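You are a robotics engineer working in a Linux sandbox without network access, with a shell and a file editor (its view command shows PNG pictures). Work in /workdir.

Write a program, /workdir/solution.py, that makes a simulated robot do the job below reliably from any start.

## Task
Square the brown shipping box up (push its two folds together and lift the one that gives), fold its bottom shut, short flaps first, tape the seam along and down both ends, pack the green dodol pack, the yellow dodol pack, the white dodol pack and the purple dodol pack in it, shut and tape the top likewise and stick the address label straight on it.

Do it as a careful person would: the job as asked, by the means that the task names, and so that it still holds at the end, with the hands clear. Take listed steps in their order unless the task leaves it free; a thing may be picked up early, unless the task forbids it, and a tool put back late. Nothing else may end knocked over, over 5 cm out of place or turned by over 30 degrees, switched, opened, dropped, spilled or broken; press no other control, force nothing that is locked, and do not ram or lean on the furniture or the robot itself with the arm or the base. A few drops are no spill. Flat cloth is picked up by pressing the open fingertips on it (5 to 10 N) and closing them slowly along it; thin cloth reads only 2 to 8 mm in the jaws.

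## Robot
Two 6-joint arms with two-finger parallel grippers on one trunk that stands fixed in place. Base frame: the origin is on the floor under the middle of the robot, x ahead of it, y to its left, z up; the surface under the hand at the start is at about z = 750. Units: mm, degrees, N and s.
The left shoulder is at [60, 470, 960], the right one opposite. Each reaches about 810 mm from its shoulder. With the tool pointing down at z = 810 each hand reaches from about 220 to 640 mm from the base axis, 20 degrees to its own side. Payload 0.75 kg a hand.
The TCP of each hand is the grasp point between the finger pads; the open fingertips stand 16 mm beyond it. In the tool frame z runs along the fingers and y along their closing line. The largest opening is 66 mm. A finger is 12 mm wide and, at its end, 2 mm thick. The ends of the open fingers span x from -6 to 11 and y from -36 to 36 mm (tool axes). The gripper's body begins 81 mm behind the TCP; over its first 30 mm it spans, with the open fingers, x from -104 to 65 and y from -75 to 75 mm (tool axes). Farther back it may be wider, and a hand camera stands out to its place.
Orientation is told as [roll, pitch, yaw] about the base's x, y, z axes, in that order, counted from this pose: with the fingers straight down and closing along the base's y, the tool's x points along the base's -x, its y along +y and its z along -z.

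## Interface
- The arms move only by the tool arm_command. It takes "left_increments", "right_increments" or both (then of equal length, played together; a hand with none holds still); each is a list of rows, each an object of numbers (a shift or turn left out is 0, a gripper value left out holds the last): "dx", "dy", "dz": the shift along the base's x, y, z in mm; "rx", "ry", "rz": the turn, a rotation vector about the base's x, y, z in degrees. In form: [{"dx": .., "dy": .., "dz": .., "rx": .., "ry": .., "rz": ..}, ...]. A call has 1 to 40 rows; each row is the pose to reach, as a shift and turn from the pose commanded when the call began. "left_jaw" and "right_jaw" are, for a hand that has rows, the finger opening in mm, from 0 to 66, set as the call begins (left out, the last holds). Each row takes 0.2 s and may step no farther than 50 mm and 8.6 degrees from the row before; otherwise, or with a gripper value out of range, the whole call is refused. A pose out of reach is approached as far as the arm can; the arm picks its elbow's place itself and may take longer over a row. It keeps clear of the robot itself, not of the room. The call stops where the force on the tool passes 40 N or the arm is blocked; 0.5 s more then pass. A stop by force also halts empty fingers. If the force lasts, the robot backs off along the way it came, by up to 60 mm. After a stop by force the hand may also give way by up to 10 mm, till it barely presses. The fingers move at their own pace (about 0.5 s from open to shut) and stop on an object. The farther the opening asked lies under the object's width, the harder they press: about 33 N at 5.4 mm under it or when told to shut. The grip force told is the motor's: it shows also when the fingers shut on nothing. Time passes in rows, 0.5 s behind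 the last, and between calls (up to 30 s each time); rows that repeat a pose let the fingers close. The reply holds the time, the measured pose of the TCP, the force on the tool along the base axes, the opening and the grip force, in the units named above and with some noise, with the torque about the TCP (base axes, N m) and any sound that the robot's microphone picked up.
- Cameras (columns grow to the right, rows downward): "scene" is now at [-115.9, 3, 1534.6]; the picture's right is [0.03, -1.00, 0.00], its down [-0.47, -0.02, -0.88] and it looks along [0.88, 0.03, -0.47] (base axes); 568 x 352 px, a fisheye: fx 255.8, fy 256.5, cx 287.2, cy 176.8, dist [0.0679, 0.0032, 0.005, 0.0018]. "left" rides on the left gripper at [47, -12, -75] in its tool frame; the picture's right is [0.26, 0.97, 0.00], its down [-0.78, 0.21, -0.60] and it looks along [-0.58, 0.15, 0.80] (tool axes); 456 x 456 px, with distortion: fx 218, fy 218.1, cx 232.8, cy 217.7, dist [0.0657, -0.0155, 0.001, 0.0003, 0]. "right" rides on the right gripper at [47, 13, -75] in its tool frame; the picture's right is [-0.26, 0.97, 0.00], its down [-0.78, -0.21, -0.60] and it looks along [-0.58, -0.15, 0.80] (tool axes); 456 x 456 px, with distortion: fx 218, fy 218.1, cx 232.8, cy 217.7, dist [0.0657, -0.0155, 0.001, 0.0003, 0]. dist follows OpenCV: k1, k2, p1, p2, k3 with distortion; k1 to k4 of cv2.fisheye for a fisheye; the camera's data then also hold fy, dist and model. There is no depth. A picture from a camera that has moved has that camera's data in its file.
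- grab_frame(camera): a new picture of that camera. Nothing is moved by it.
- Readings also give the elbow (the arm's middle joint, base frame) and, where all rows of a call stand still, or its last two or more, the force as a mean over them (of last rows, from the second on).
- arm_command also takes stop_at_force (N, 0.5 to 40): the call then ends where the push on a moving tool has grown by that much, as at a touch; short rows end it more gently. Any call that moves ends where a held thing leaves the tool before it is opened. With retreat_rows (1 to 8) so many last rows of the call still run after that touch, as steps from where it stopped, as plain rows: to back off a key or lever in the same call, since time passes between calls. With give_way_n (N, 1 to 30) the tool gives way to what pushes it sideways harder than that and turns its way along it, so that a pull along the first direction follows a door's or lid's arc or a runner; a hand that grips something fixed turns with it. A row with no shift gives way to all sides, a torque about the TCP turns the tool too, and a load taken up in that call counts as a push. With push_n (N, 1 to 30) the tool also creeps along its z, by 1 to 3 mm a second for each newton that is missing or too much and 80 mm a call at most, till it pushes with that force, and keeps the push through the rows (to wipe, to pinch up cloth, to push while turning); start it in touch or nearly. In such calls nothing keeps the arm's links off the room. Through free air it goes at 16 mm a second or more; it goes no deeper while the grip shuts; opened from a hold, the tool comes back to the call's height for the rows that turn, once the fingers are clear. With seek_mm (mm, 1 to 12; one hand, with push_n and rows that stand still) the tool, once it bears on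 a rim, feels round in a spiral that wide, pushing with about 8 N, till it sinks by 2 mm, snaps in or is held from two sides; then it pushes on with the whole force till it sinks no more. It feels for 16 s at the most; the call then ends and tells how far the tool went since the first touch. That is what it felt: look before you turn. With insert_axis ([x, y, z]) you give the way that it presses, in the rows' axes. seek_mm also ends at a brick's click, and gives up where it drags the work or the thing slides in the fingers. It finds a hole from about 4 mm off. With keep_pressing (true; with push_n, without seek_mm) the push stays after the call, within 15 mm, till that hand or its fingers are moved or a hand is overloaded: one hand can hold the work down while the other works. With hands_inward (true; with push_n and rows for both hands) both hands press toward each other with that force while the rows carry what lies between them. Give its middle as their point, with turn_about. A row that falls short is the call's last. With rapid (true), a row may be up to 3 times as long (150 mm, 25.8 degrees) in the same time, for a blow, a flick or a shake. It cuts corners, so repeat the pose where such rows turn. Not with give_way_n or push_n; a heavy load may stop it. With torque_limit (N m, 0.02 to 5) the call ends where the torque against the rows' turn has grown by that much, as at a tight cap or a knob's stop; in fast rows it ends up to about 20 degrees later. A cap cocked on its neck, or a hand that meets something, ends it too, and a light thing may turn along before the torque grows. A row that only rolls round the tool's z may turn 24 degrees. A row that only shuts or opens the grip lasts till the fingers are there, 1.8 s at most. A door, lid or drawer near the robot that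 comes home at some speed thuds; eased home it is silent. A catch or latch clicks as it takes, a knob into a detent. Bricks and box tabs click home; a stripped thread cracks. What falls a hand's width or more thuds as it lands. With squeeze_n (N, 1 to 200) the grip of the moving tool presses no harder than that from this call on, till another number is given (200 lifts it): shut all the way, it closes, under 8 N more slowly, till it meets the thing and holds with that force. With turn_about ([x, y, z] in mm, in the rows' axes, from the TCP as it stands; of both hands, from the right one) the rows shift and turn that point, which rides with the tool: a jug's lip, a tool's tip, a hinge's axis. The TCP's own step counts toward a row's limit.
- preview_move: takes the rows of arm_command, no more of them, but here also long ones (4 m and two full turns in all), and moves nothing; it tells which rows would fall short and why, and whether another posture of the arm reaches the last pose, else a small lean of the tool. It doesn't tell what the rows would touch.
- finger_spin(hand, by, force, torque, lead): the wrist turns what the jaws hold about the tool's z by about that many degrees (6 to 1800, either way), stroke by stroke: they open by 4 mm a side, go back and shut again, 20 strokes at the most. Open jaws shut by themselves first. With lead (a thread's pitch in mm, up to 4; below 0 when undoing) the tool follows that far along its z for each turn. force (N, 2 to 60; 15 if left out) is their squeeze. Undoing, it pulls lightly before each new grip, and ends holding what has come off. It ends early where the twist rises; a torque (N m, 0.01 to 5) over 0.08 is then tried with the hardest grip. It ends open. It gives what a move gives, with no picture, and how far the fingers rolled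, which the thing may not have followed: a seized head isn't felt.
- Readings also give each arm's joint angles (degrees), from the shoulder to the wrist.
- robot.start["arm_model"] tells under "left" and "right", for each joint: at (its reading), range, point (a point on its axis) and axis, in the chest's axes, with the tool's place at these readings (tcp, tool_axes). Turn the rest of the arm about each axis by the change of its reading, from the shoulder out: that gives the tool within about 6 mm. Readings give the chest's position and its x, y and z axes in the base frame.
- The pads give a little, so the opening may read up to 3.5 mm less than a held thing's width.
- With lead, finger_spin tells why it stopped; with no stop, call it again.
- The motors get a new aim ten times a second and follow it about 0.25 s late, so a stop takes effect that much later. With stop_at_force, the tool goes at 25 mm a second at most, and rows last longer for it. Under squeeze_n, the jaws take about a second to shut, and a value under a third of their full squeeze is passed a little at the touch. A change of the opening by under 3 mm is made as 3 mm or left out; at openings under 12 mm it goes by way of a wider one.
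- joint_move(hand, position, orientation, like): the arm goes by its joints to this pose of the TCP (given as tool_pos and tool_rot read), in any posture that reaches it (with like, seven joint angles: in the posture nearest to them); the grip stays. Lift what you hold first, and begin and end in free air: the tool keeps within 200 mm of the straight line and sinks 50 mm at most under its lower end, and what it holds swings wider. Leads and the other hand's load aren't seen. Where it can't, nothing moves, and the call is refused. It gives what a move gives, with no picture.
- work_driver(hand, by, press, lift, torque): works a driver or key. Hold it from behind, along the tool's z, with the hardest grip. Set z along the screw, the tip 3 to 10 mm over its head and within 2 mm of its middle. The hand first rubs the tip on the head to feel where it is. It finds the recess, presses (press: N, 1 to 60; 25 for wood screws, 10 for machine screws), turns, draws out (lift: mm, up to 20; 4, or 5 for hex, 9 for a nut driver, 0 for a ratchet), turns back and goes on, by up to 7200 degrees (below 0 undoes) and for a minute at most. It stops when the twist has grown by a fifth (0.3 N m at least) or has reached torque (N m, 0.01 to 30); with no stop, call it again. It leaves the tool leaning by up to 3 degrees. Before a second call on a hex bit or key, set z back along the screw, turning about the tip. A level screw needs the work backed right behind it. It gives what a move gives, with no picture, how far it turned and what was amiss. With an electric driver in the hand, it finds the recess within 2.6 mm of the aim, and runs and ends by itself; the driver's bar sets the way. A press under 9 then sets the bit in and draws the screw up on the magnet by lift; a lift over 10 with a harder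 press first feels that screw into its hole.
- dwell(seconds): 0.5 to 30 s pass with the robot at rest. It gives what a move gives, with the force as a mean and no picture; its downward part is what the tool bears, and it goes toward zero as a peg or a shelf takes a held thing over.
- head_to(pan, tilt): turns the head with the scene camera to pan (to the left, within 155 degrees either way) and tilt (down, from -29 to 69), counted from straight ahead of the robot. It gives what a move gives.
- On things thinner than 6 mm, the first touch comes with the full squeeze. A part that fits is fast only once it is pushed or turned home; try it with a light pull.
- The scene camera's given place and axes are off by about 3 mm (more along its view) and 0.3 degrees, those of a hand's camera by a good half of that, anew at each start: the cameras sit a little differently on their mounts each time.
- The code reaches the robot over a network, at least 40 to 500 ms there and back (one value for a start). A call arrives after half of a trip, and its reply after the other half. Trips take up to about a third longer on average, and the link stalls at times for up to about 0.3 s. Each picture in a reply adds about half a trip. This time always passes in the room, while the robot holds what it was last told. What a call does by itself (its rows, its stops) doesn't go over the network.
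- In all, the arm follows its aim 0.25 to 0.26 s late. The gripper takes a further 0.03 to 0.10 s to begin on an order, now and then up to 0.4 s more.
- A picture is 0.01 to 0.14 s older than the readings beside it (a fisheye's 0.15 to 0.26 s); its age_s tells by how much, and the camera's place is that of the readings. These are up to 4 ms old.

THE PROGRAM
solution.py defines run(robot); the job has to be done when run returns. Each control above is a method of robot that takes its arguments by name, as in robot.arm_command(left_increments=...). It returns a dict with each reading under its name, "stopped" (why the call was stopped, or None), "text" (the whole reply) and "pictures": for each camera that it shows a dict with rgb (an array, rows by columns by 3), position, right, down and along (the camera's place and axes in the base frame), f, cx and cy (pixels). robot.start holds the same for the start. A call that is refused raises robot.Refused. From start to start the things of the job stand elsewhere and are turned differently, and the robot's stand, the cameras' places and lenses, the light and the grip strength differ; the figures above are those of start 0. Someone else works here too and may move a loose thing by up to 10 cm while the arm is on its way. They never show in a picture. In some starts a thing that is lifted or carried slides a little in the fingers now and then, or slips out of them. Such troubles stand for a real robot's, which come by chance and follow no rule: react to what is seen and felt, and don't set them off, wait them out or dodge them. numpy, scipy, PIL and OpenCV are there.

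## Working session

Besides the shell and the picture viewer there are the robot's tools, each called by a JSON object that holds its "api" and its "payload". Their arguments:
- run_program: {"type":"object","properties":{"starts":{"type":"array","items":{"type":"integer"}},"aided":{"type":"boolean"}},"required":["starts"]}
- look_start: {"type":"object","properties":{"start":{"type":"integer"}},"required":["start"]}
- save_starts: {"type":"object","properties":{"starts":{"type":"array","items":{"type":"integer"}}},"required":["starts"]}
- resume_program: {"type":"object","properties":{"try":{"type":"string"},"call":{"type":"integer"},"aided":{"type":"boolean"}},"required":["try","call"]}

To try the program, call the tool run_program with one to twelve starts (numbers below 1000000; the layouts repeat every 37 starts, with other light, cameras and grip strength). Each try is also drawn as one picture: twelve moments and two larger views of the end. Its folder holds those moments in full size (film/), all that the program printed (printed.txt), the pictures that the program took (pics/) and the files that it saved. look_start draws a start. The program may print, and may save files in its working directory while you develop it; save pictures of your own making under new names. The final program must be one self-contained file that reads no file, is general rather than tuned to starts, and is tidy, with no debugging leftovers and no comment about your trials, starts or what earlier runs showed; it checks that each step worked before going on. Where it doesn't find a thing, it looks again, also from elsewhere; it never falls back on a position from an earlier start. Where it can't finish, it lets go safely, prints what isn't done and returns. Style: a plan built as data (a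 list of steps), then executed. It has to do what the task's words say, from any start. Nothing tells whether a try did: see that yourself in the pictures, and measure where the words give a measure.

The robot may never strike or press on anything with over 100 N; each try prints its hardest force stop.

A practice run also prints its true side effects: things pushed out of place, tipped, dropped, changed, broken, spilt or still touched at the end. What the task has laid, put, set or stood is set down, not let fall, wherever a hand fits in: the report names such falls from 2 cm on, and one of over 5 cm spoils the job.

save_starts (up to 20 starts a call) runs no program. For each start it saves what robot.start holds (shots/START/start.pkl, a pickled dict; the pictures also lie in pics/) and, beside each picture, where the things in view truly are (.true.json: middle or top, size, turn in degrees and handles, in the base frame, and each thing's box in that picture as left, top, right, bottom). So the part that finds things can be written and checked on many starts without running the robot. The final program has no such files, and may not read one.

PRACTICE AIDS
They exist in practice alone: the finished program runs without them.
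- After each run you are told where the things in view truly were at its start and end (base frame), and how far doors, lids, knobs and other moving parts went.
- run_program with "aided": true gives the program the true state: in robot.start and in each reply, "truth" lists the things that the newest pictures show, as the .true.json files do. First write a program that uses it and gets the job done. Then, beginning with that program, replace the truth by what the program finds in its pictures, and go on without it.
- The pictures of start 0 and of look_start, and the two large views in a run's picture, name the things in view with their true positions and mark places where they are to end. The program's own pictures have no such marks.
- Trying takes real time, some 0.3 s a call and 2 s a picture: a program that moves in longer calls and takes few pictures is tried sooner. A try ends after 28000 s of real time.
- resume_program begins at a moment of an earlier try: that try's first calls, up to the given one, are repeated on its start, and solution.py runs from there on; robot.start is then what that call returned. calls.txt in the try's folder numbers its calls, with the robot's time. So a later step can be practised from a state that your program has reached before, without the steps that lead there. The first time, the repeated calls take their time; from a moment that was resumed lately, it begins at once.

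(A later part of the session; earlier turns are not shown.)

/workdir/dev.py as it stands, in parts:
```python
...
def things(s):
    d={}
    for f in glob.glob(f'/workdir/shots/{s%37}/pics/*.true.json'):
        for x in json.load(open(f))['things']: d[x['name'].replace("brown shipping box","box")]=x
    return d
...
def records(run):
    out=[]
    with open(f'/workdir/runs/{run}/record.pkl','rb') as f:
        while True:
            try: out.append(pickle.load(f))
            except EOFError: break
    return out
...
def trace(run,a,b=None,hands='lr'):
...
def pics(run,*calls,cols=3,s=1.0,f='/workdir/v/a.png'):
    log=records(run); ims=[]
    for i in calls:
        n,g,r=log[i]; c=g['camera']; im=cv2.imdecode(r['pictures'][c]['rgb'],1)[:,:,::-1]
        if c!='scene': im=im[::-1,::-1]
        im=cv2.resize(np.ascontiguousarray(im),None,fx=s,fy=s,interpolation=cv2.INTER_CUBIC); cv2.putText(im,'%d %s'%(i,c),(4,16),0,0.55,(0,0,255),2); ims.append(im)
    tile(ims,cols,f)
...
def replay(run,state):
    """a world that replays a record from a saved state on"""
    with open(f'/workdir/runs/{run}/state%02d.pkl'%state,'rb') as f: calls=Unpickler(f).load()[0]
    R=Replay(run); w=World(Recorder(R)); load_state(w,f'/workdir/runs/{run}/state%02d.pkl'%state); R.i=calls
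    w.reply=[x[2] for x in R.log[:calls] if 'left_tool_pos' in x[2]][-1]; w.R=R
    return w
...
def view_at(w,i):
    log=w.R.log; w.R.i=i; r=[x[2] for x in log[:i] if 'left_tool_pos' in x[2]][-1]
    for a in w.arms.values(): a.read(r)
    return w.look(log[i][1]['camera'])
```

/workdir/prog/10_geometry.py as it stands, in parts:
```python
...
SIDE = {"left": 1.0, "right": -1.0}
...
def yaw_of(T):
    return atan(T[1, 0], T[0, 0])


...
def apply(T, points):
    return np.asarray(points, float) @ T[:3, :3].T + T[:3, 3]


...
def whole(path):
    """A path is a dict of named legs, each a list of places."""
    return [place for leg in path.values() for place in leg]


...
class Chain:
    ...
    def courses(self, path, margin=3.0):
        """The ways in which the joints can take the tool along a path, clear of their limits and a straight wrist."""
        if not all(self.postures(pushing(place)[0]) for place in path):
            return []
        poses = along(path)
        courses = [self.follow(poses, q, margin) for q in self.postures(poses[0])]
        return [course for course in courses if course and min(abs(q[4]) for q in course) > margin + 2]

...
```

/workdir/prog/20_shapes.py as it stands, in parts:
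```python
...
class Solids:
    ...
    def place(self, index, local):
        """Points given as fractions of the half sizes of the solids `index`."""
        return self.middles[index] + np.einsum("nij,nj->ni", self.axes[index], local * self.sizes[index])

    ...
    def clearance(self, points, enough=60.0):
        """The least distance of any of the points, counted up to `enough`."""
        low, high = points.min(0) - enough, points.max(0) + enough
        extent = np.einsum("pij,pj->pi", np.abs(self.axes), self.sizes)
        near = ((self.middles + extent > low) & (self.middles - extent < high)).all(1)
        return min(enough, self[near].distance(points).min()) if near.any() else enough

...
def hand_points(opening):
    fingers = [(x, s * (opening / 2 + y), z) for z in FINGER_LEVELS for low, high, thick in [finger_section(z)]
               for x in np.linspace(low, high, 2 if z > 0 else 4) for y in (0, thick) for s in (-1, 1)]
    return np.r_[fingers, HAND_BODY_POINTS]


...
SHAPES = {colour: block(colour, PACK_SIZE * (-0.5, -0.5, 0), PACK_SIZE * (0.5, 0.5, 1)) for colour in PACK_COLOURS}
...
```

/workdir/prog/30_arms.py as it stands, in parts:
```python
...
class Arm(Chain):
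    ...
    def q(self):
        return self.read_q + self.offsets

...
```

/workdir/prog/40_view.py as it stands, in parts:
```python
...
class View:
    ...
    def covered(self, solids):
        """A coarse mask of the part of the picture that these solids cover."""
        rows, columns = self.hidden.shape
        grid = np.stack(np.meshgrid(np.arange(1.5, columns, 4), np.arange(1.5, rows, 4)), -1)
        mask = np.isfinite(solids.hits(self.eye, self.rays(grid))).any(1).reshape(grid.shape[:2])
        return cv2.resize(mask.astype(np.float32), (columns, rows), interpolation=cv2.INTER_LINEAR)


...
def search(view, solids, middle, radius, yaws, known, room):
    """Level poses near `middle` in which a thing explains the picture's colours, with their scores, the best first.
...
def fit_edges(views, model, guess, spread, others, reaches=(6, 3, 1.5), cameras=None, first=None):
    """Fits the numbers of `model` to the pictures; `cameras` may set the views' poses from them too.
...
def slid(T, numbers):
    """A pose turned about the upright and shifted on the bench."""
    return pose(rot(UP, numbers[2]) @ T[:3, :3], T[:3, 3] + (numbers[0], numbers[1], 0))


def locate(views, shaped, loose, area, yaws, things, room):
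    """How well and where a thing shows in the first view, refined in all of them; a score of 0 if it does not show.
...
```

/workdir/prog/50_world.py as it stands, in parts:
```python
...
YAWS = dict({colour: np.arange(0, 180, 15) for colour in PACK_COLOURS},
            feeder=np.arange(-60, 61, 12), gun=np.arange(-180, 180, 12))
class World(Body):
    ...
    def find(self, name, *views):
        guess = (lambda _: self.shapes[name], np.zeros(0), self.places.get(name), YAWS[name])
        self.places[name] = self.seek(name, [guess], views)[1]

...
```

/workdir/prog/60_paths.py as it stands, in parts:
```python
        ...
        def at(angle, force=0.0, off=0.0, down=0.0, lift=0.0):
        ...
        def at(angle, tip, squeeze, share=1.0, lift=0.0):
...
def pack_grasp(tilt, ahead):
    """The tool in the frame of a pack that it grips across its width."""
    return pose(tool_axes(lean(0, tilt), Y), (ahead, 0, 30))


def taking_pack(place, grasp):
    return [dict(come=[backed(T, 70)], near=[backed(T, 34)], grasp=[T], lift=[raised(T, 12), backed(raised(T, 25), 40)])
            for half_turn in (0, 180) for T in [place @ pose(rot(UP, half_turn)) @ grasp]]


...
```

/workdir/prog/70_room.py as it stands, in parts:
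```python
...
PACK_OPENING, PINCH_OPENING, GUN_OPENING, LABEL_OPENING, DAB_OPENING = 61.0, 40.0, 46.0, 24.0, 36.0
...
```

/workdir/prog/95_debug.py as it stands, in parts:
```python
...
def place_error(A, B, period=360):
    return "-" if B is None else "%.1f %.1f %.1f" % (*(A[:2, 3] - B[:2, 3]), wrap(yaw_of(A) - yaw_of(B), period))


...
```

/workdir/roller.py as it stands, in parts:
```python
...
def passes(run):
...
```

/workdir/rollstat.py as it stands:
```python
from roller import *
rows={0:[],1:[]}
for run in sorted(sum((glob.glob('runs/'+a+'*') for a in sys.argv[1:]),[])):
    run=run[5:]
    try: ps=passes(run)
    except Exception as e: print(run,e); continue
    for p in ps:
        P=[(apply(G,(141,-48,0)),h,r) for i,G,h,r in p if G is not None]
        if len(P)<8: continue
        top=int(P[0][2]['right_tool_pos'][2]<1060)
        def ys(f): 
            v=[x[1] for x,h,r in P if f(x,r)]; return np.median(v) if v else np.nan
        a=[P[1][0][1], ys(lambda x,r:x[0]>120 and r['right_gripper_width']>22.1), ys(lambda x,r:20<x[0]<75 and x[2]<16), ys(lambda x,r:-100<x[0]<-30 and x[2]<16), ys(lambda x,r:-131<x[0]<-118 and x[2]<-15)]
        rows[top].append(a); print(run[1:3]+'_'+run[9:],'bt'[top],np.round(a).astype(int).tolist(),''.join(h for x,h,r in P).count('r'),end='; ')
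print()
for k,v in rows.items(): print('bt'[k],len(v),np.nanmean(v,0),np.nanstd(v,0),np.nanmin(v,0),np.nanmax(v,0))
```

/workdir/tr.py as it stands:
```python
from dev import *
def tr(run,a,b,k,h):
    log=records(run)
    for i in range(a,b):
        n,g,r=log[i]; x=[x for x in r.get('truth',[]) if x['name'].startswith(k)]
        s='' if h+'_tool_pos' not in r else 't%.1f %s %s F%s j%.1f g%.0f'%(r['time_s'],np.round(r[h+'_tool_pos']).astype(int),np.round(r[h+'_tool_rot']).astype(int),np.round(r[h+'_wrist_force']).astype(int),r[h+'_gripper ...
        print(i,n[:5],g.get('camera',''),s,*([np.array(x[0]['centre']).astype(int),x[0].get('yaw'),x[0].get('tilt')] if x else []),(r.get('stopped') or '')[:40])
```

```bash
cd /workdir && python3 - <<'E'
from tr import *
tr('091_start21',462,486,'red tape','right')
log=records('091_start21')
print([x for x in log[482][2]['truth'] if 'gun' in x['name']])
print([(i,g['camera']) for i,(n,g,r) in enumerate(log) if i>470 and n=='grab_frame'][:12])
pics('091_start21',473,474,482,cols=3,s=1.2)
E
```

```text
462 arm_c  t1616.0 [ 207    9 1068] [-46 -37  96] F[-2 10 -6] j22.3 g33 [ 253  -19 1034] -18.0 92 
463 arm_c  t1617.4 [ 216    5 1074] [-43 -38  94] F[-2  9 -6] j22.3 g33 [ 260  -21 1037] -17.0 93 
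464 arm_c  t1618.6 [ 223    2 1075] [-39 -39  92] F[-3  2 -9] j22.3 g33 [ 265  -24 1036] -17.0 92 
465 arm_c  t1622.0 [ 159   26 1065] [-47 -37  99] F[  2 -11  -8] j22.3 g32 [ 207    0 1032] -15.0 93 
466 arm_c  t1625.9 [ 155 -144 1186] [-23 -44  83] F[ 2 10  1] j22.3 g33 [ 188 -163 1137] -8.0 93 
467 arm_c  t1628.9 [ 155 -144 1185] [-23 -44  83] F[1 8 0] j22.3 g33 [ 188 -165 1136] -9.0 93 
468 arm_c  t1637.8 [ 406 -474 1134] [ 16 -13 -18] F[ 0 -1  0] j22.1 g33 [ 377 -471 1087] 137.0 65 
469 arm_c  t1644.3 [ 437 -415  851] [  -4   45 -162] F[2 0 1] j22.3 g0 [ 477 -387  793] 27.0 17 
470 arm_c  t1645.3 [ 436 -415  851] [  -4   45 -162] F[1 2 2] j0.0 g26 [ 483 -420  796] 33.0 90 stopped in row 1 (right hand): the held 
471 joint  t1646.1 [ 437 -415  852] [  -4   45 -162] F[ 4 -1  1] j0.0 g26 [ 483 -420  796] 33.0 90 
472 grab_ scene  [ 483 -420  796] 33.0 90 
473 grab_ left  [ 483 -420  796] 33.0 90 
474 grab_ right  [ 483 -420  796] 33.0 90 
475 joint  t1647.3 [ 437 -415  851] [  -4   45 -162] F[ 2 -1  3] j0.0 g26 [ 483 -420  796] 33.0 90 
476 joint  t1648.1 [ 436 -415  851] [  -4   45 -162] F[ 0 -1  0] j0.0 g26 [ 483 -420  796] 33.0 90 
477 arm_c  t1655.8 [ 372 -526 1173] [  1 -16 -14] F[ 2  1 -6] j0.0 g26 
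478 arm_c  t1664.4 [ 371 -527 1176] [  0 -16 -14] F[ 4 -1  0] j0.0 g25 [ 483 -420  796] 33.0 90 
479 arm_c  t1665.1 [ 371 -527 1176] [  0 -16 -14] F[ 4  0 -2] j0.0 g26 [ 483 -420  796] 33.0 90 
480 grab_ scene  [ 483 -420  796] 33.0 90 
481 grab_ scene  [ 483 -420  796] 33.0 90 
482 arm_c  t1679.1 [ 414 -382 1029] [ -3 -10  25] F[1 0 3] j0.0 g26 [ 483 -420  796] 33.0 90 
483 grab_ right  [ 483 -420  796] 33.0 90 
484 grab_ scene  [ 483 -420  796] 33.0 90 
485 grab_ left  [ 483 -420  796] 33.0 90 
[{'name': 'red tape gun', 'centre': [483.0, -420.0, 796.0], 'size': [307.0, 125.0, 58.0], 'yaw': 33.0, 'tilt': 90, 'foot_top_z': [716.0, 875.0], 'handles': [[408.0, -471.0, 768.0]]}]
[(472, 'scene'), (473, 'left'), (474, 'right'), (480, 'scene'), (481, 'scene'), (483, 'right'), (484, 'scene'), (485, 'left'), (486, 'right'), (490, 'scene'), (491, 'scene'), (493, 'right')]Traceback (most recent call last):
  File "<stdin>", line 6, in <module>
  File "/workdir/dev.py", line 107, in pics
    n,g,r=log[i]; c=g['camera']; im=cv2.imdecode(r['pictures'][c]['rgb'],1)[:,:,::-1]
                    ~^^^^^^^^^^
KeyError: 'camera'
```

View /workdir/v/a.png

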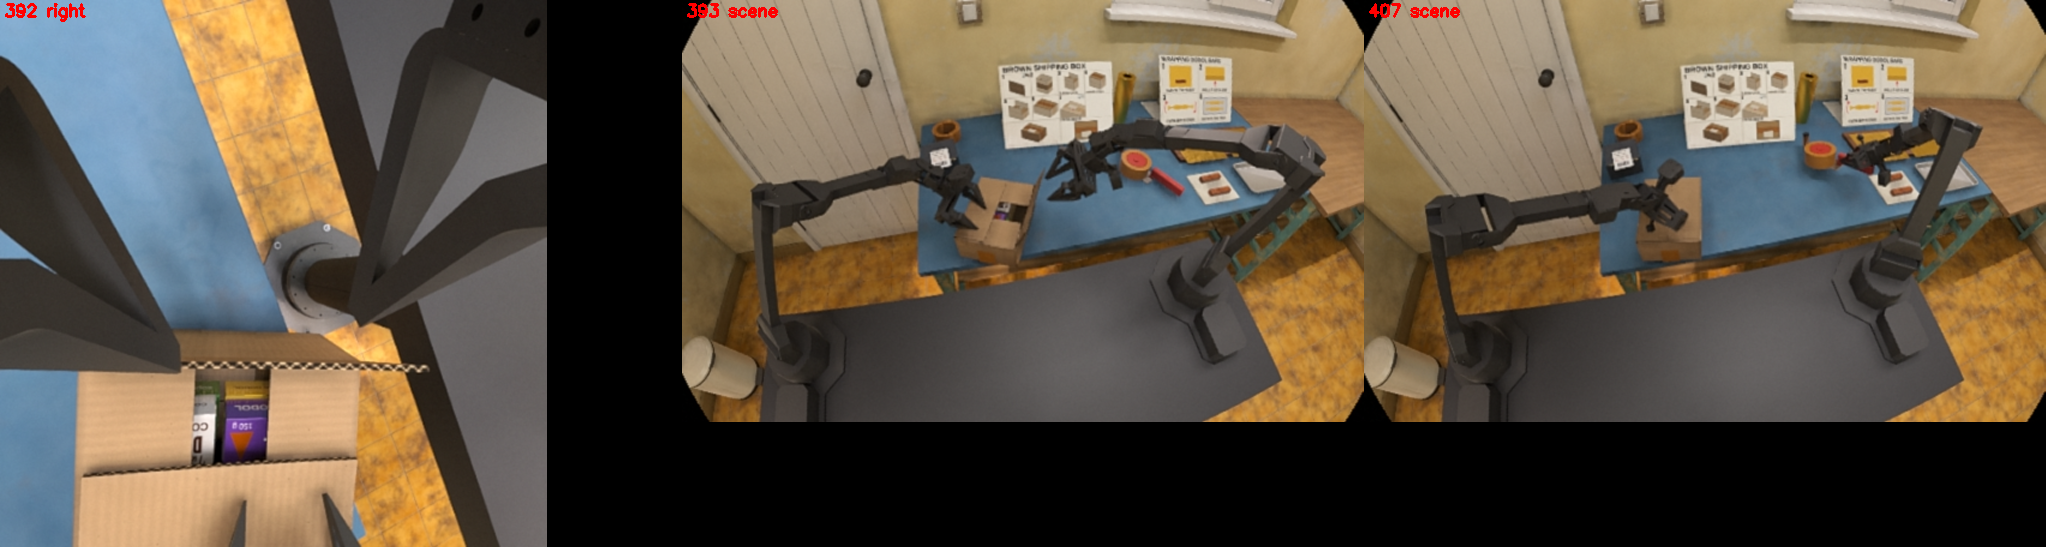

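```bash
cd /workdir && python3 - <<'E'
from tr import *
pics('091_start21',480,483,cols=3,s=1.4)
E
```

```text
(no output)
```

View /workdir/v/a.png

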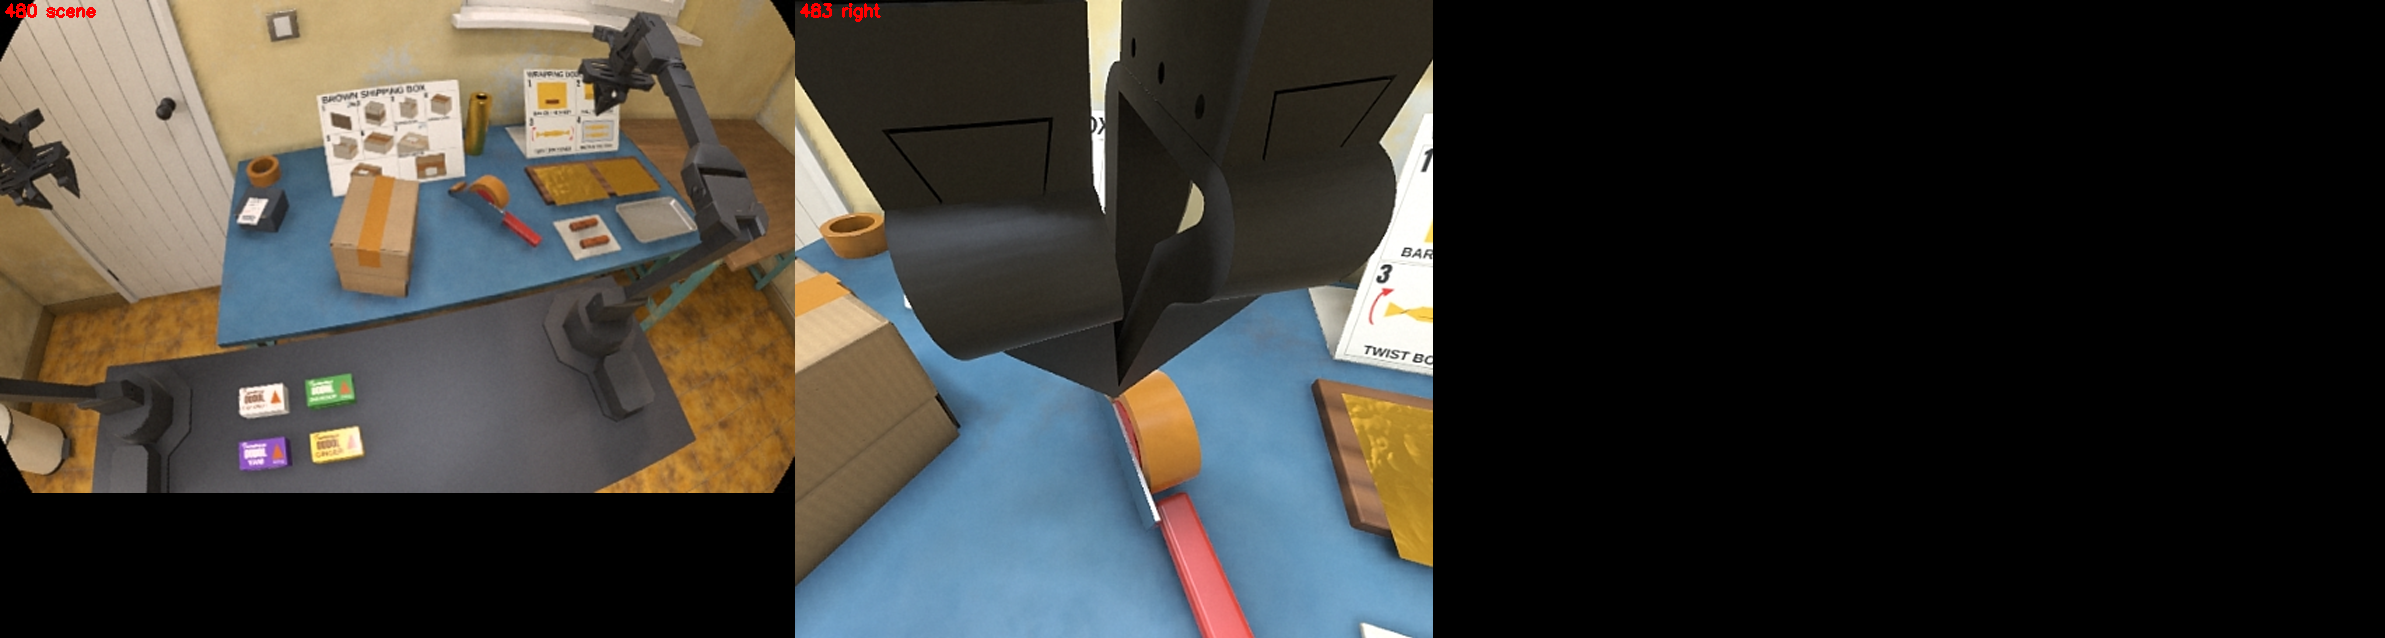

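```bash
cd /workdir
python3 - <<'E'
from tr import *
log=records('091_start26')
print([(i,g['camera']) for i,(n,g,r) in enumerate(log) if 250<i<262 and n=='grab_frame'])
c=[i for i,(n,g,r) in enumerate(log) if 250<i<259 and n=='grab_frame']
print([(i,g['camera']) for i,(n,g,r) in enumerate(log) if 405<i<441 and n=='grab_frame'])
pics('091_start26',*c[-2:],412,436,cols=4,s=1.0)
E
python3 roller.py 091_start26 0
```

```text
[(253, 'right'), (256, 'scene'), (258, 'left'), (259, 'scene'), (260, 'left'), (261, 'right')]
[(407, 'left'), (410, 'left'), (412, 'left'), (414, 'left'), (416, 'left'), (418, 'left'), (425, 'left'), (426, 'scene'), (432, 'left'), (434, 'left'), (436, 'left'), (438, 'left'), (440, 'left')]
pass 0 grip 33 224:(128,4,-29 j21.7) (128,3,-29 j21.7) (126,11,-33 j22.6)r (128,11,-33 j22.6) (126,14,-37 j22.6) 229:(128,14,-39 j22.6) (128,14,-41 j22.6)r (60,4,12 j21.7)rrrr (40,6,12 j21.7)r (39,1,12 j21.7) 234:(-54,-4,11 j22.0)rrrrr (-76,-5,11 j22.0)rr (-77,-3,11 j22.0) (-124,3,0 j22.0)rrr (-126,0,-19 j22.0) 239:(-128,1,-34 j22.0)r (-127,-1,-36 j22.0) (-127,-1,-35 j22.0) (-128,-2,-35 j22.0) (-128,0,-34 j22.0)S 244:(-177,4,-37 j22.0) (-188,-159,57 j22.0) (-190,-159,57 j22.0)
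```

View /workdir/v/a.png

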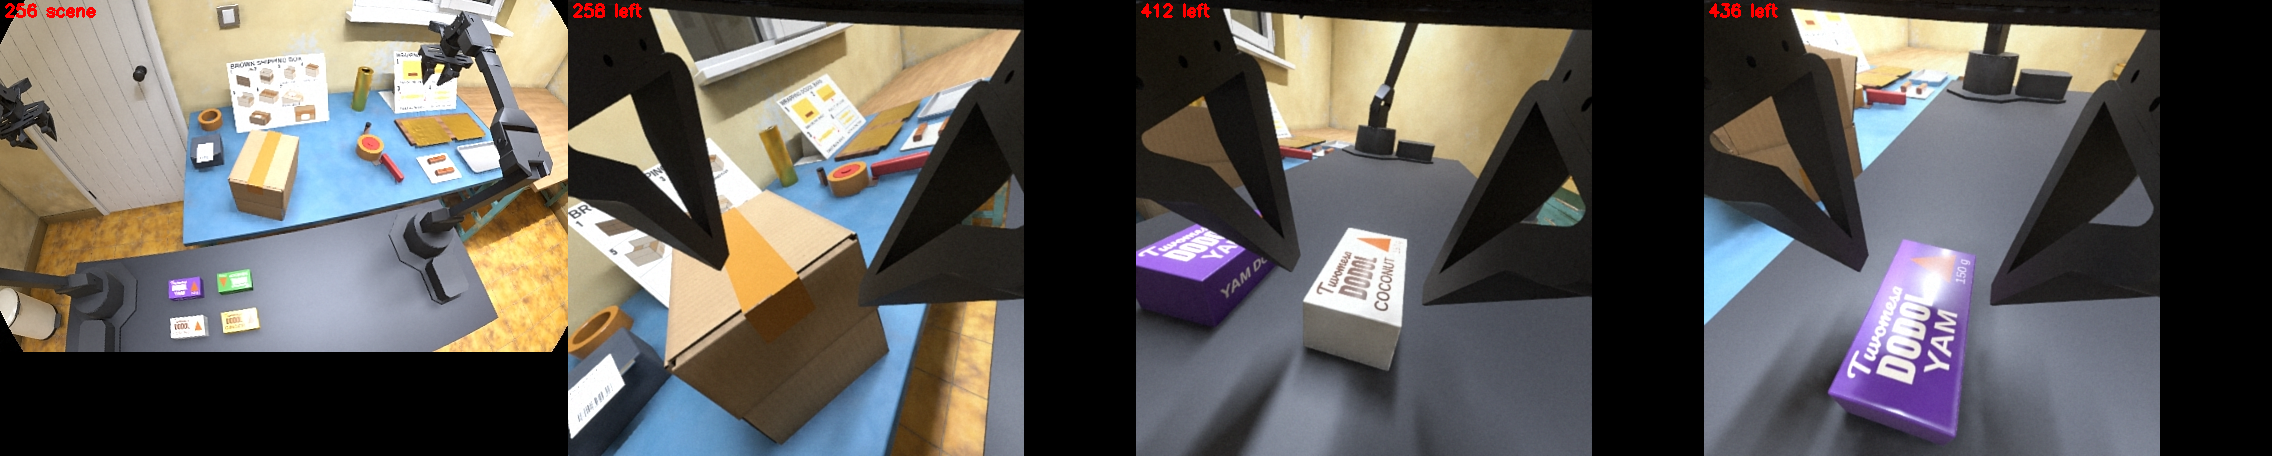

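```bash
cd /workdir && cat > nearstat.py <<'E'
from roller import *
for run in sorted(sum((glob.glob('runs/'+a+'*') for a in sys.argv[1:]),[])):
    run=run[5:]
    for p in passes(run):
        P=[(apply(G,(141,-48,0)),h,r) for i,G,h,r in p if G is not None]
        if len(P)<8: continue
        top=int(P[0][2]['right_tool_pos'][2]<1060); k=[j for j,(x,h,r) in enumerate(P) if x[0]<-118]
        if not k: continue
        print(run[1:3]+'_'+run[9:],'bt'[top],''.join(h for x,h,r in P[:k[0]]).count('r'),' '.join('%.0f%s'%(-P[j][0][2],P[j][1]) for j in k if P[j][0][0]>-140))
E
timeout 550 python3 nearstat.py 084 085 088 089 090 091 2>&1 | grep -v Warn
```

```text
84_10 b 14 31rr 34 37 40r 47 44 43 43 42
84_10 t 13 33rrr 36 37 41r 46 44S
84_11 b 14 31rr 35 39 41r 45 41 41 40 39
84_11 t 14 39rrr 43 45 48Sr 51 47S
84_4 b 14 26rr 29 33 35 38 43r 40 40 39 40S
84_4 t 14 35rr 39 42r 45 44S
84_8 b 13 30rr 33 36 40r 46 44 45 44 43
84_8 t 13 39rrr 42r 45 48 52Sr 49 47S
84_9 b 12 -5rr -4 -5 -5 -4 -3 -4 -4 -4 -6 59 50 49 48 47 46
85_12 b 14 29rr 32 34 38 43r 42 41 41 40 40 40S
85_12 t 13 30rrr 37 40r 46 45S
85_13 b 14 29rr 32 36 39 43r 44 42 42 42S
85_13 t 13 30rrr 35 39 40r 45 44S
85_15 b 14 -5 48 43 42 41 42S
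85_15 b 14 35rr 37 40r 49 46S
85_15 t 13 36rrr 39r 48 47S
85_16 b 14 26rr 30 32 35 38 41r 41 39 39S
85_16 t 14 28rr 32 36 39 42r 49SrSrSr
85_17 b 13 30rr 33 38 40r 44 41 41 41 41 42 40
85_17 t 13 34rrr 37 41r 50 50S
85_18 b 14 25rr 27 30 33 37 41r 40 39 39 38 37S
85_18 t 14 27rr 31 34 37 39r 44 44S
85_19 b 14 29rr 33 38 42r 42 40 41S
85_19 t 14 31rr 35 39 43r 49 46S
88_14 b 14 -5rr -6 -5 -4 -5 -6 -5 -5 -3 -4 35 43r 33 32 33S
88_14 t 10 34rrr 40r 44 43S
88_22 b 14 23rr 28 31 36 38 42r 42 40S
88_22 t 14 31rr 36 37 40r 50 47S
88_23 b 14 35rr 39r 48 46S
88_23 t 14 32rrr 45r 44S
88_3 b 13 16rr 24r 30 31 36 39 41r 37 36 37S
88_3 t 13 17rrr 20r 35 36S
88_36 b 13 30rr 33 38 39r 42 36 36 36 35 34S
88_9 b 14 39rrr 41 48 45 44S
88_9 t 13 33rrr 37 40r 47 43 43S
89_36 t 13 -5rr -5 -5 -5 -5 -4 -5 -4 -3 -3 40 49rSr 43 40 40 39 39 38 36
90_14 t 14 -4r -4 -4 -4 -4 -5 -4 -3 -3 -2 31 40r 36 36 36S
91_20 b 14 36rr 40r 47 43 42 42 41S
91_20 t 13 32rr 37 42r 48 47S
91_21 b 12 26rr 29 33 34 38 41r 39 37 37 37S
91_21 b 12 21rrr 23 25 29 35 35 36 41r 35 37S
91_21 b 14 22rr 25 29 32 35 37 41r 42 40 40 39 42S
91_24 b 14 35rr 39r 46 45S
91_25 b 14 24rr 29 31 33 38 41r 37 37 36S
91_25 t 16 30rr 33 48r 44 45S
91_26 b 14 -0rrr 19 34r 36 35 35 34S
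91_26 b 13 24rr 29 32 33 37 39r 39 40 39S
91_26 t 14 26rr 30 34 36 39r 45 43S
91_27 b 14 -4rr -5 -6 -4 -5 -3 -5 -4 -4 -5 39r 33 33 33 34 33S
91_27 t 15 29rr 33 35 40r 45 44S
91_28 b 14 26rr 30 33 35 39 44r 45 43 43 42 44S
91_28 t 13 33rrr 36 39r 50 48S
```

```bash
cd /workdir
python3 - <<'E'
from dev import *
for run,state,name,calls in (('091_start26',11,'white',(412,416)),('091_start26',12,'purple',(436,440)),('091_start25',10,'yellow',(371,375)),('091_start25',11,'white',(397,)),('091_start25',12,'purple',(419,423)),('091_start20',10,'yellow',(335,341)),('091_start27',9,'green',(315,))):
    w=replay(run,state)
    for c in calls:
        v=view_at(w,c); place=w.places[name]; t=[x for x in w.R.log[c][2]['truth'] if x['name'].startswith(name)]
        s=SHAPES[name]; things=w.things(name)
        r=search(v,s,place[:3,3],60,YAWS[name],v.covered(things),w.room)
        r2=search(v,s,r[0][1][:3,3],25,yaw_of(r[0][1])+np.arange(-12,13,3),v.covered(things),w.room)
        n,cnt=fit_edges([v],lambda p:s.at(slid(place,p)),np.zeros(3),(10,10,10),things+w.room,(9,4,2))
        sc,T,_=locate([v],lambda _:s,np.zeros(0),(place[:3,3],60),YAWS[name],things,w.room)
        print(run[4:],name,c,'true-place',np.array(t[0]['centre'][:2])-place[:2,3] if t else None,'search %.2f'%r2[0][0],place_error(r2[0][1],place,180),'direct',n,cnt[0],'locate %.2f'%sc,place_error(T,place,180) if sc else '')
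E
```

```text
start26 white 412 true-place [-1.6  2.2] search 0.93 0.0 -2.5 0.9 direct [1.4 8.1 0.7] [84 33] locate 0.00 
start26 white 416 true-place [-1.6  2.2] search 0.90 0.0 -2.5 0.9 direct [1.4 8.7 0.7] [84 34] locate 1.30 1.4 8.7 0.7
start26 purple 436 true-place [0.1 2.4] search 0.70 2.5 0.0 -0.0 direct [ 2.   0.7 -1.2] [94 29] locate 0.00 
start26 purple 440 true-place [0.1 2.4] search 0.69 2.5 2.5 -0.0 direct [ 2.3  0.7 -0.3] [94 31] locate 0.00 
start25 yellow 371 true-place [ 0.3 -1.4] search 0.66 0.0 2.5 1.9 direct [0.8 0.9 0.2] [84 27] locate 0.00 
start25 yellow 375 true-place [ 0.3 -1.4] search 0.65 0.0 0.0 1.9 direct [0.4 0.9 0.2] [81 27] locate 0.00 
start25 white 397 true-place [ 1.6 -1.8] search 0.54 2.5 -2.5 0.9 direct [3.8 5.9 0.5] [86 33] locate 0.00 
start25 purple 419 true-place [-0.7 -1.7] search 0.80 0.0 2.5 -1.0 direct [ 0.7  1.  -0.2] [90 38] locate 0.00 
start25 purple 423 true-place [-0.7 -1.7] search 0.79 0.0 2.5 2.0 direct [ 0.6  0.9 -0.3] [92 36] locate 0.00 
start20 yellow 335 true-place [-2.2 -3. ] search 0.75 0.0 0.0 0.1 direct [-0.5  0.8 -1.8] [97 34] locate 0.00 
start20 yellow 341 true-place [-2.2 -3. ] search 0.75 0.0 0.0 0.1 direct [-0.6  1.  -1.6] [97 34] locate 0.00 
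start27 green 315 true-place [-2.1 -0.6] search 0.89 -2.5 0.0 -3.2 direct [0.8 0.6 0.5] [93 49] locate 1.39 0.8 0.6 0.4
```

```bash
cd /workdir && python3 - <<'E'
from dev import *
trace('091_start25',88,128,'l')
E
```

```text
88 arm_c t260 l [ 70 223 927] F[ 1 -9 -2] j47.4
89 arm_c t262 l [ 69 218 875] F[ 1 -2  5] j47.4
90 arm_c t263 l [ 69 217 860] F[-1 -1  5] j47.4
91 arm_c t265 l [ 69 218 859] F[ 0 -2  4] j62.5
92 arm_c t266 l [ 70 229 931] F[ 1  0 -7] j62.5
93 pic left
94 arm_c t276 l [379   7 879] F[-4  8  2] j62.5
95 arm_c t278 l [456  13 836] F[-9 17  3] j62.5
96 pic left
97 pic scene
98 pic left
99 pic right
100 joint t281 l [456  12 837] F[-8 15  2] j62.5
101 joint t282 l [457  12 837] F[-7 14  2] j62.5
102 arm_c t291 l [ 439  477 1138] F[12 -1  5] j62.5
103 arm_c t294 l [ 361  525 1174] F[8 0 6] j62.5
104 pic scene
105 arm_c t305 l [521 123 917] F[-12  14  -1] j62.5
106 arm_c t308 l [457  15 836] F[-9 15  3] j62.5
107 pic left
108 pic scene
109 pic left
110 pic right
111 joint t311 l [457  13 837] F[-10  18   2] j62.5
112 joint t312 l [457  13 837] F[-9 17  2] j62.5
113 arm_c t320 l [ 440  477 1138] F[10 -2  4] j62.5
114 arm_c t323 l [ 360  525 1171] F[9 1 6] j62.5
115 pic scene
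116 arm_c t334 l [518 121 917] F[-11  14   1] j62.5
117 arm_c t337 l [456  12 837] F[-4  6  3] j62.5
118 pic left
119 pic scene
120 pic left
121 pic right
122 joint t340 l [457  10 837] F[-10  20   2] j62.5
123 joint t341 l [457  10 838] F[-10  19   3] j62.5
124 arm_c t350 l [ 441  480 1136] F[12 -1  5] j62.5
125 arm_c t352 l [ 360  526 1171] F[9 1 6] j62.5
126 pic scene
127 arm_c t356 l [ 360  526 1170] F[7 2 3] j62.5
```

```bash
cd /workdir && python3 - <<'E'
from dev import *
w=replay('091_start25',82)
print({k:np.round(np.r_[T[:3,3],yaw_of(T)]).tolist() for k,T in w.places.items()})
grasps=[pack_grasp(tilt, ahead) for ahead in (0, -18, 18) for tilt in (10, 25, 40)]
arm=w['left']; P0=w.places['purple']
v=view_at(w,126); w.find('purple',v); P1=w.places['purple']; print(place_error(P1,P0))
for P in (P0,P1):
    out=[]
    for g in grasps:
        best=None
        for p in taking_pack(P,g):
            for c in arm.courses(whole(p),0):
                r=(round(min(map(joint_margin,c))),round(min(q[2] for q in c)),round(arm.clearance(c,hand_points(PACK_OPENING),w.things('purple')+w.bounds),1))
                best=max(best,r) if best else r
        out.append(best)
    print(out)
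E
```

```text
{'feeder': [672.0, 86.0, 750.0, -13.0], 'gun': [582.0, -527.0, 750.0, 8.0], 'green': [55.0, 81.0, 834.0, 90.0], 'purple': [511.0, 23.0, 750.0, 18.0], 'yellow': [-41.0, 83.0, 834.0, 88.0], 'white': [57.0, 213.0, 834.0, 89.0]}
-1.5 4.2 0.9
[None, None, (0, 34, np.float64(22.7)), None, None, (2, 38, np.float64(22.7)), None, None, None]
[None, None, (1, 36, np.float64(22.7)), None, (0, 28, np.float64(22.9)), (3, 40, np.float64(22.7)), None, None, None]
```

```bash
cd /workdir && python3 - <<'E'
from dev import *
def tr2(run,a,b):
    log=records(run)
    for i in range(a,b):
        n,g,r=log[i]
        if 'left_tool_pos' not in r: continue
        w=[x['now'] for x in r.get('truth',[]) if x['name'].endswith('left wall')]
        print(i,n[:5],'t%.0f'%r['time_s'],*['%s%s F%s e%.0f'%(h[0],np.round(r[h+'_tool_pos']).astype(int),np.round(r[h+'_wrist_force']).astype(int),r[h+'_joint angles'][3]) for h in SIDE],w,(r['stopped'] or '')[:30])
tr2('091_start21',164,173); print(); tr2('091_start21',205,225);print()
tr2('091_start28',131,136); print(); tr2('091_start28',146,158)
E
```

```text
164 arm_c t494 l[408 147 782] F[-7  4  4] e113 r[ 445 -133  938] F[1 2 4] e64 [82.2] 
165 arm_c t497 l[412 131 768] F[-6  7  4] e110 r[ 442 -115  919] F[-11 -12   1] e63 [85.8] 
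166 arm_c t500 l[412 117 860] F[-2  2 -6] e108 r[ 441 -100  920] F[-12 -14  -3] e58 [109.1] 
167 arm_c t503 l[432 103 941] F[-3 22 -2] e93 r[455 -92 922] F[ 14 -11   6] e70 [135.0] 
168 dwell t534 l[432 100 948] F[ 1 18  1] e92 r[455 -92 924] F[  3 -18   1] e71 [135.0] 
169 dwell t564 l[432 100 950] F[ 0 18  2] e92 r[454 -92 924] F[  1 -19  -2] e71 [135.0] 
170 arm_c t569 l[422 113 834] F[1 0 0] e109 r[ 442 -109  926] F[-6 -7 -4] e60 [115.0] stopped in row 22 (left hand):
171 joint t570 l[422 113 835] F[-3  0  5] e109 r[ 442 -109  926] F[-6 -8 -2] e60 [114.6] 
172 joint t571 l[422 113 835] F[-3  0  6] e109 r[ 443 -109  926] F[ 2  4 -3] e60 [114.7] 

205 arm_c t704 l[408 127 860] F[-1  0 -7] e109 r[426 -92 920] F[-11 -14  -2] e59 [115.0] 
206 arm_c t707 l[422 109 946] F[-3 16 -3] e94 r[435 -73 913] F[14 -2  0] e72 [135.0] 
207 dwell t738 l[421 106 952] F[ 0 13  1] e94 r[436 -74 917] F[  4 -12  -2] e72 [135.0] 
208 dwell t768 l[421 106 953] F[ 0 13  2] e94 r[436 -74 920] F[  4 -13  -3] e72 [135.0] 
209 arm_c t773 l[408 133 788] F[-7  5 20] e111 r[ 426 -101  930] F[11 14  4] e62 [90.4] 
210 arm_c t776 l[401 161 833] F[ 4 -2 -6] e115 r[ 429 -123  982] F[ 0  0 -6] e59 [84.9] 
211 arm_c t784 l[ 358  519 1173] F[ 1 -1 -5] e85 r[ 430 -123  986] F[ 3  3 -2] e59 [84.9] 
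212 arm_c t791 l[ 357  521 1176] F[ 1  1 -2] e85 r[ 376 -526 1177] F[ 9 -2  6] e84 [] 
214 arm_c t802 l[403 145 823] F[-6  4  4] e113 r[ 374 -527 1177] F[6 0 2] e84 [84.9] 
215 arm_c t809 l[404 144 823] F[-4  2  3] e113 r[ 424 -137  980] F[-9 -9 -3] e65 [84.9] 
219 arm_c t811 l[404 143 782] F[-4  4  4] e112 r[ 422 -136  938] F[2 1 4] e71 [84.9] 
220 arm_c t813 l[406 125 768] F[-7  6  4] e109 r[ 421 -116  920] F[-10 -11  -2] e68 [88.3] 
221 arm_c t816 l[404 117 857] F[ 0  2 -7] e108 r[ 422 -104  921] F[-10 -13  -2] e65 [106.8] 
222 arm_c t820 l[422 100 941] F[-2 22 -3] e93 r[434 -96 922] F[ 12 -13   7] e77 [135.0] 
223 dwell t850 l[421  97 949] F[ 2 17  0] e92 r[433 -96 924] F[  3 -19   1] e78 [135.0] 
224 dwell t881 l[421  98 950] F[ 0 19  2] e92 r[433 -96 924] F[  1 -20  -1] e78 [135.0] 

132 arm_c t365 l[446  76 777] F[-2  1  4] e88 r[ 473 -362  783] F[0 0 4] e114 [2.0] 
133 arm_c t368 l[443  58 763] F[0 0 1] e84 r[ 473 -355  772] F[ 2 -2  5] e114 [2.0] stopped in row 10 (right hand)
134 joint t369 l[444  58 763] F[-4  5  4] e84 r[ 473 -355  772] F[ 2 -1  4] e114 [2.0] 
135 joint t370 l[444  58 763] F[-4  4  4] e84 r[ 473 -355  772] F[-6 -1  8] e114 [2.0] 

147 arm_c t402 l[454  75 814] F[ 1 -1  4] e85 r[ 361 -517 1178] F[ 3  0 -1] e85 [2.0] 
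148 arm_c t408 l[453  74 812] F[1 1 3] e86 r[ 617 -551 1053] F[0 0 3] e103 [2.0] 
149 joint t409 l[453  74 812] F[0 0 3] e86 r[ 622 -522 1028] F[1 0 1] e105 [2.0] 
150 joint t410 l[452  74 812] F[0 1 3] e86 r[ 612 -461  965] F[ 2 -1  2] e108 [2.0] 
151 arm_c t413 l[452  75 811] F[-1  2  3] e86 r[ 474 -364  822] F[2 0 4] e114 [2.0] 
155 arm_c t415 l[450  76 776] F[-6  5  3] e86 r[ 472 -364  784] F[0 0 4] e114 [2.0] 
156 arm_c t418 l[446  59 763] F[-9 27 10] e83 r[ 471 -352  772] F[ -2 -24   6] e115 [2.4] 
157 arm_c t423 l[446  59 763] F[-4 12  4] e83 r[ 468 -291  893] F[-2 -7 -2] e110 [52.0] 
```

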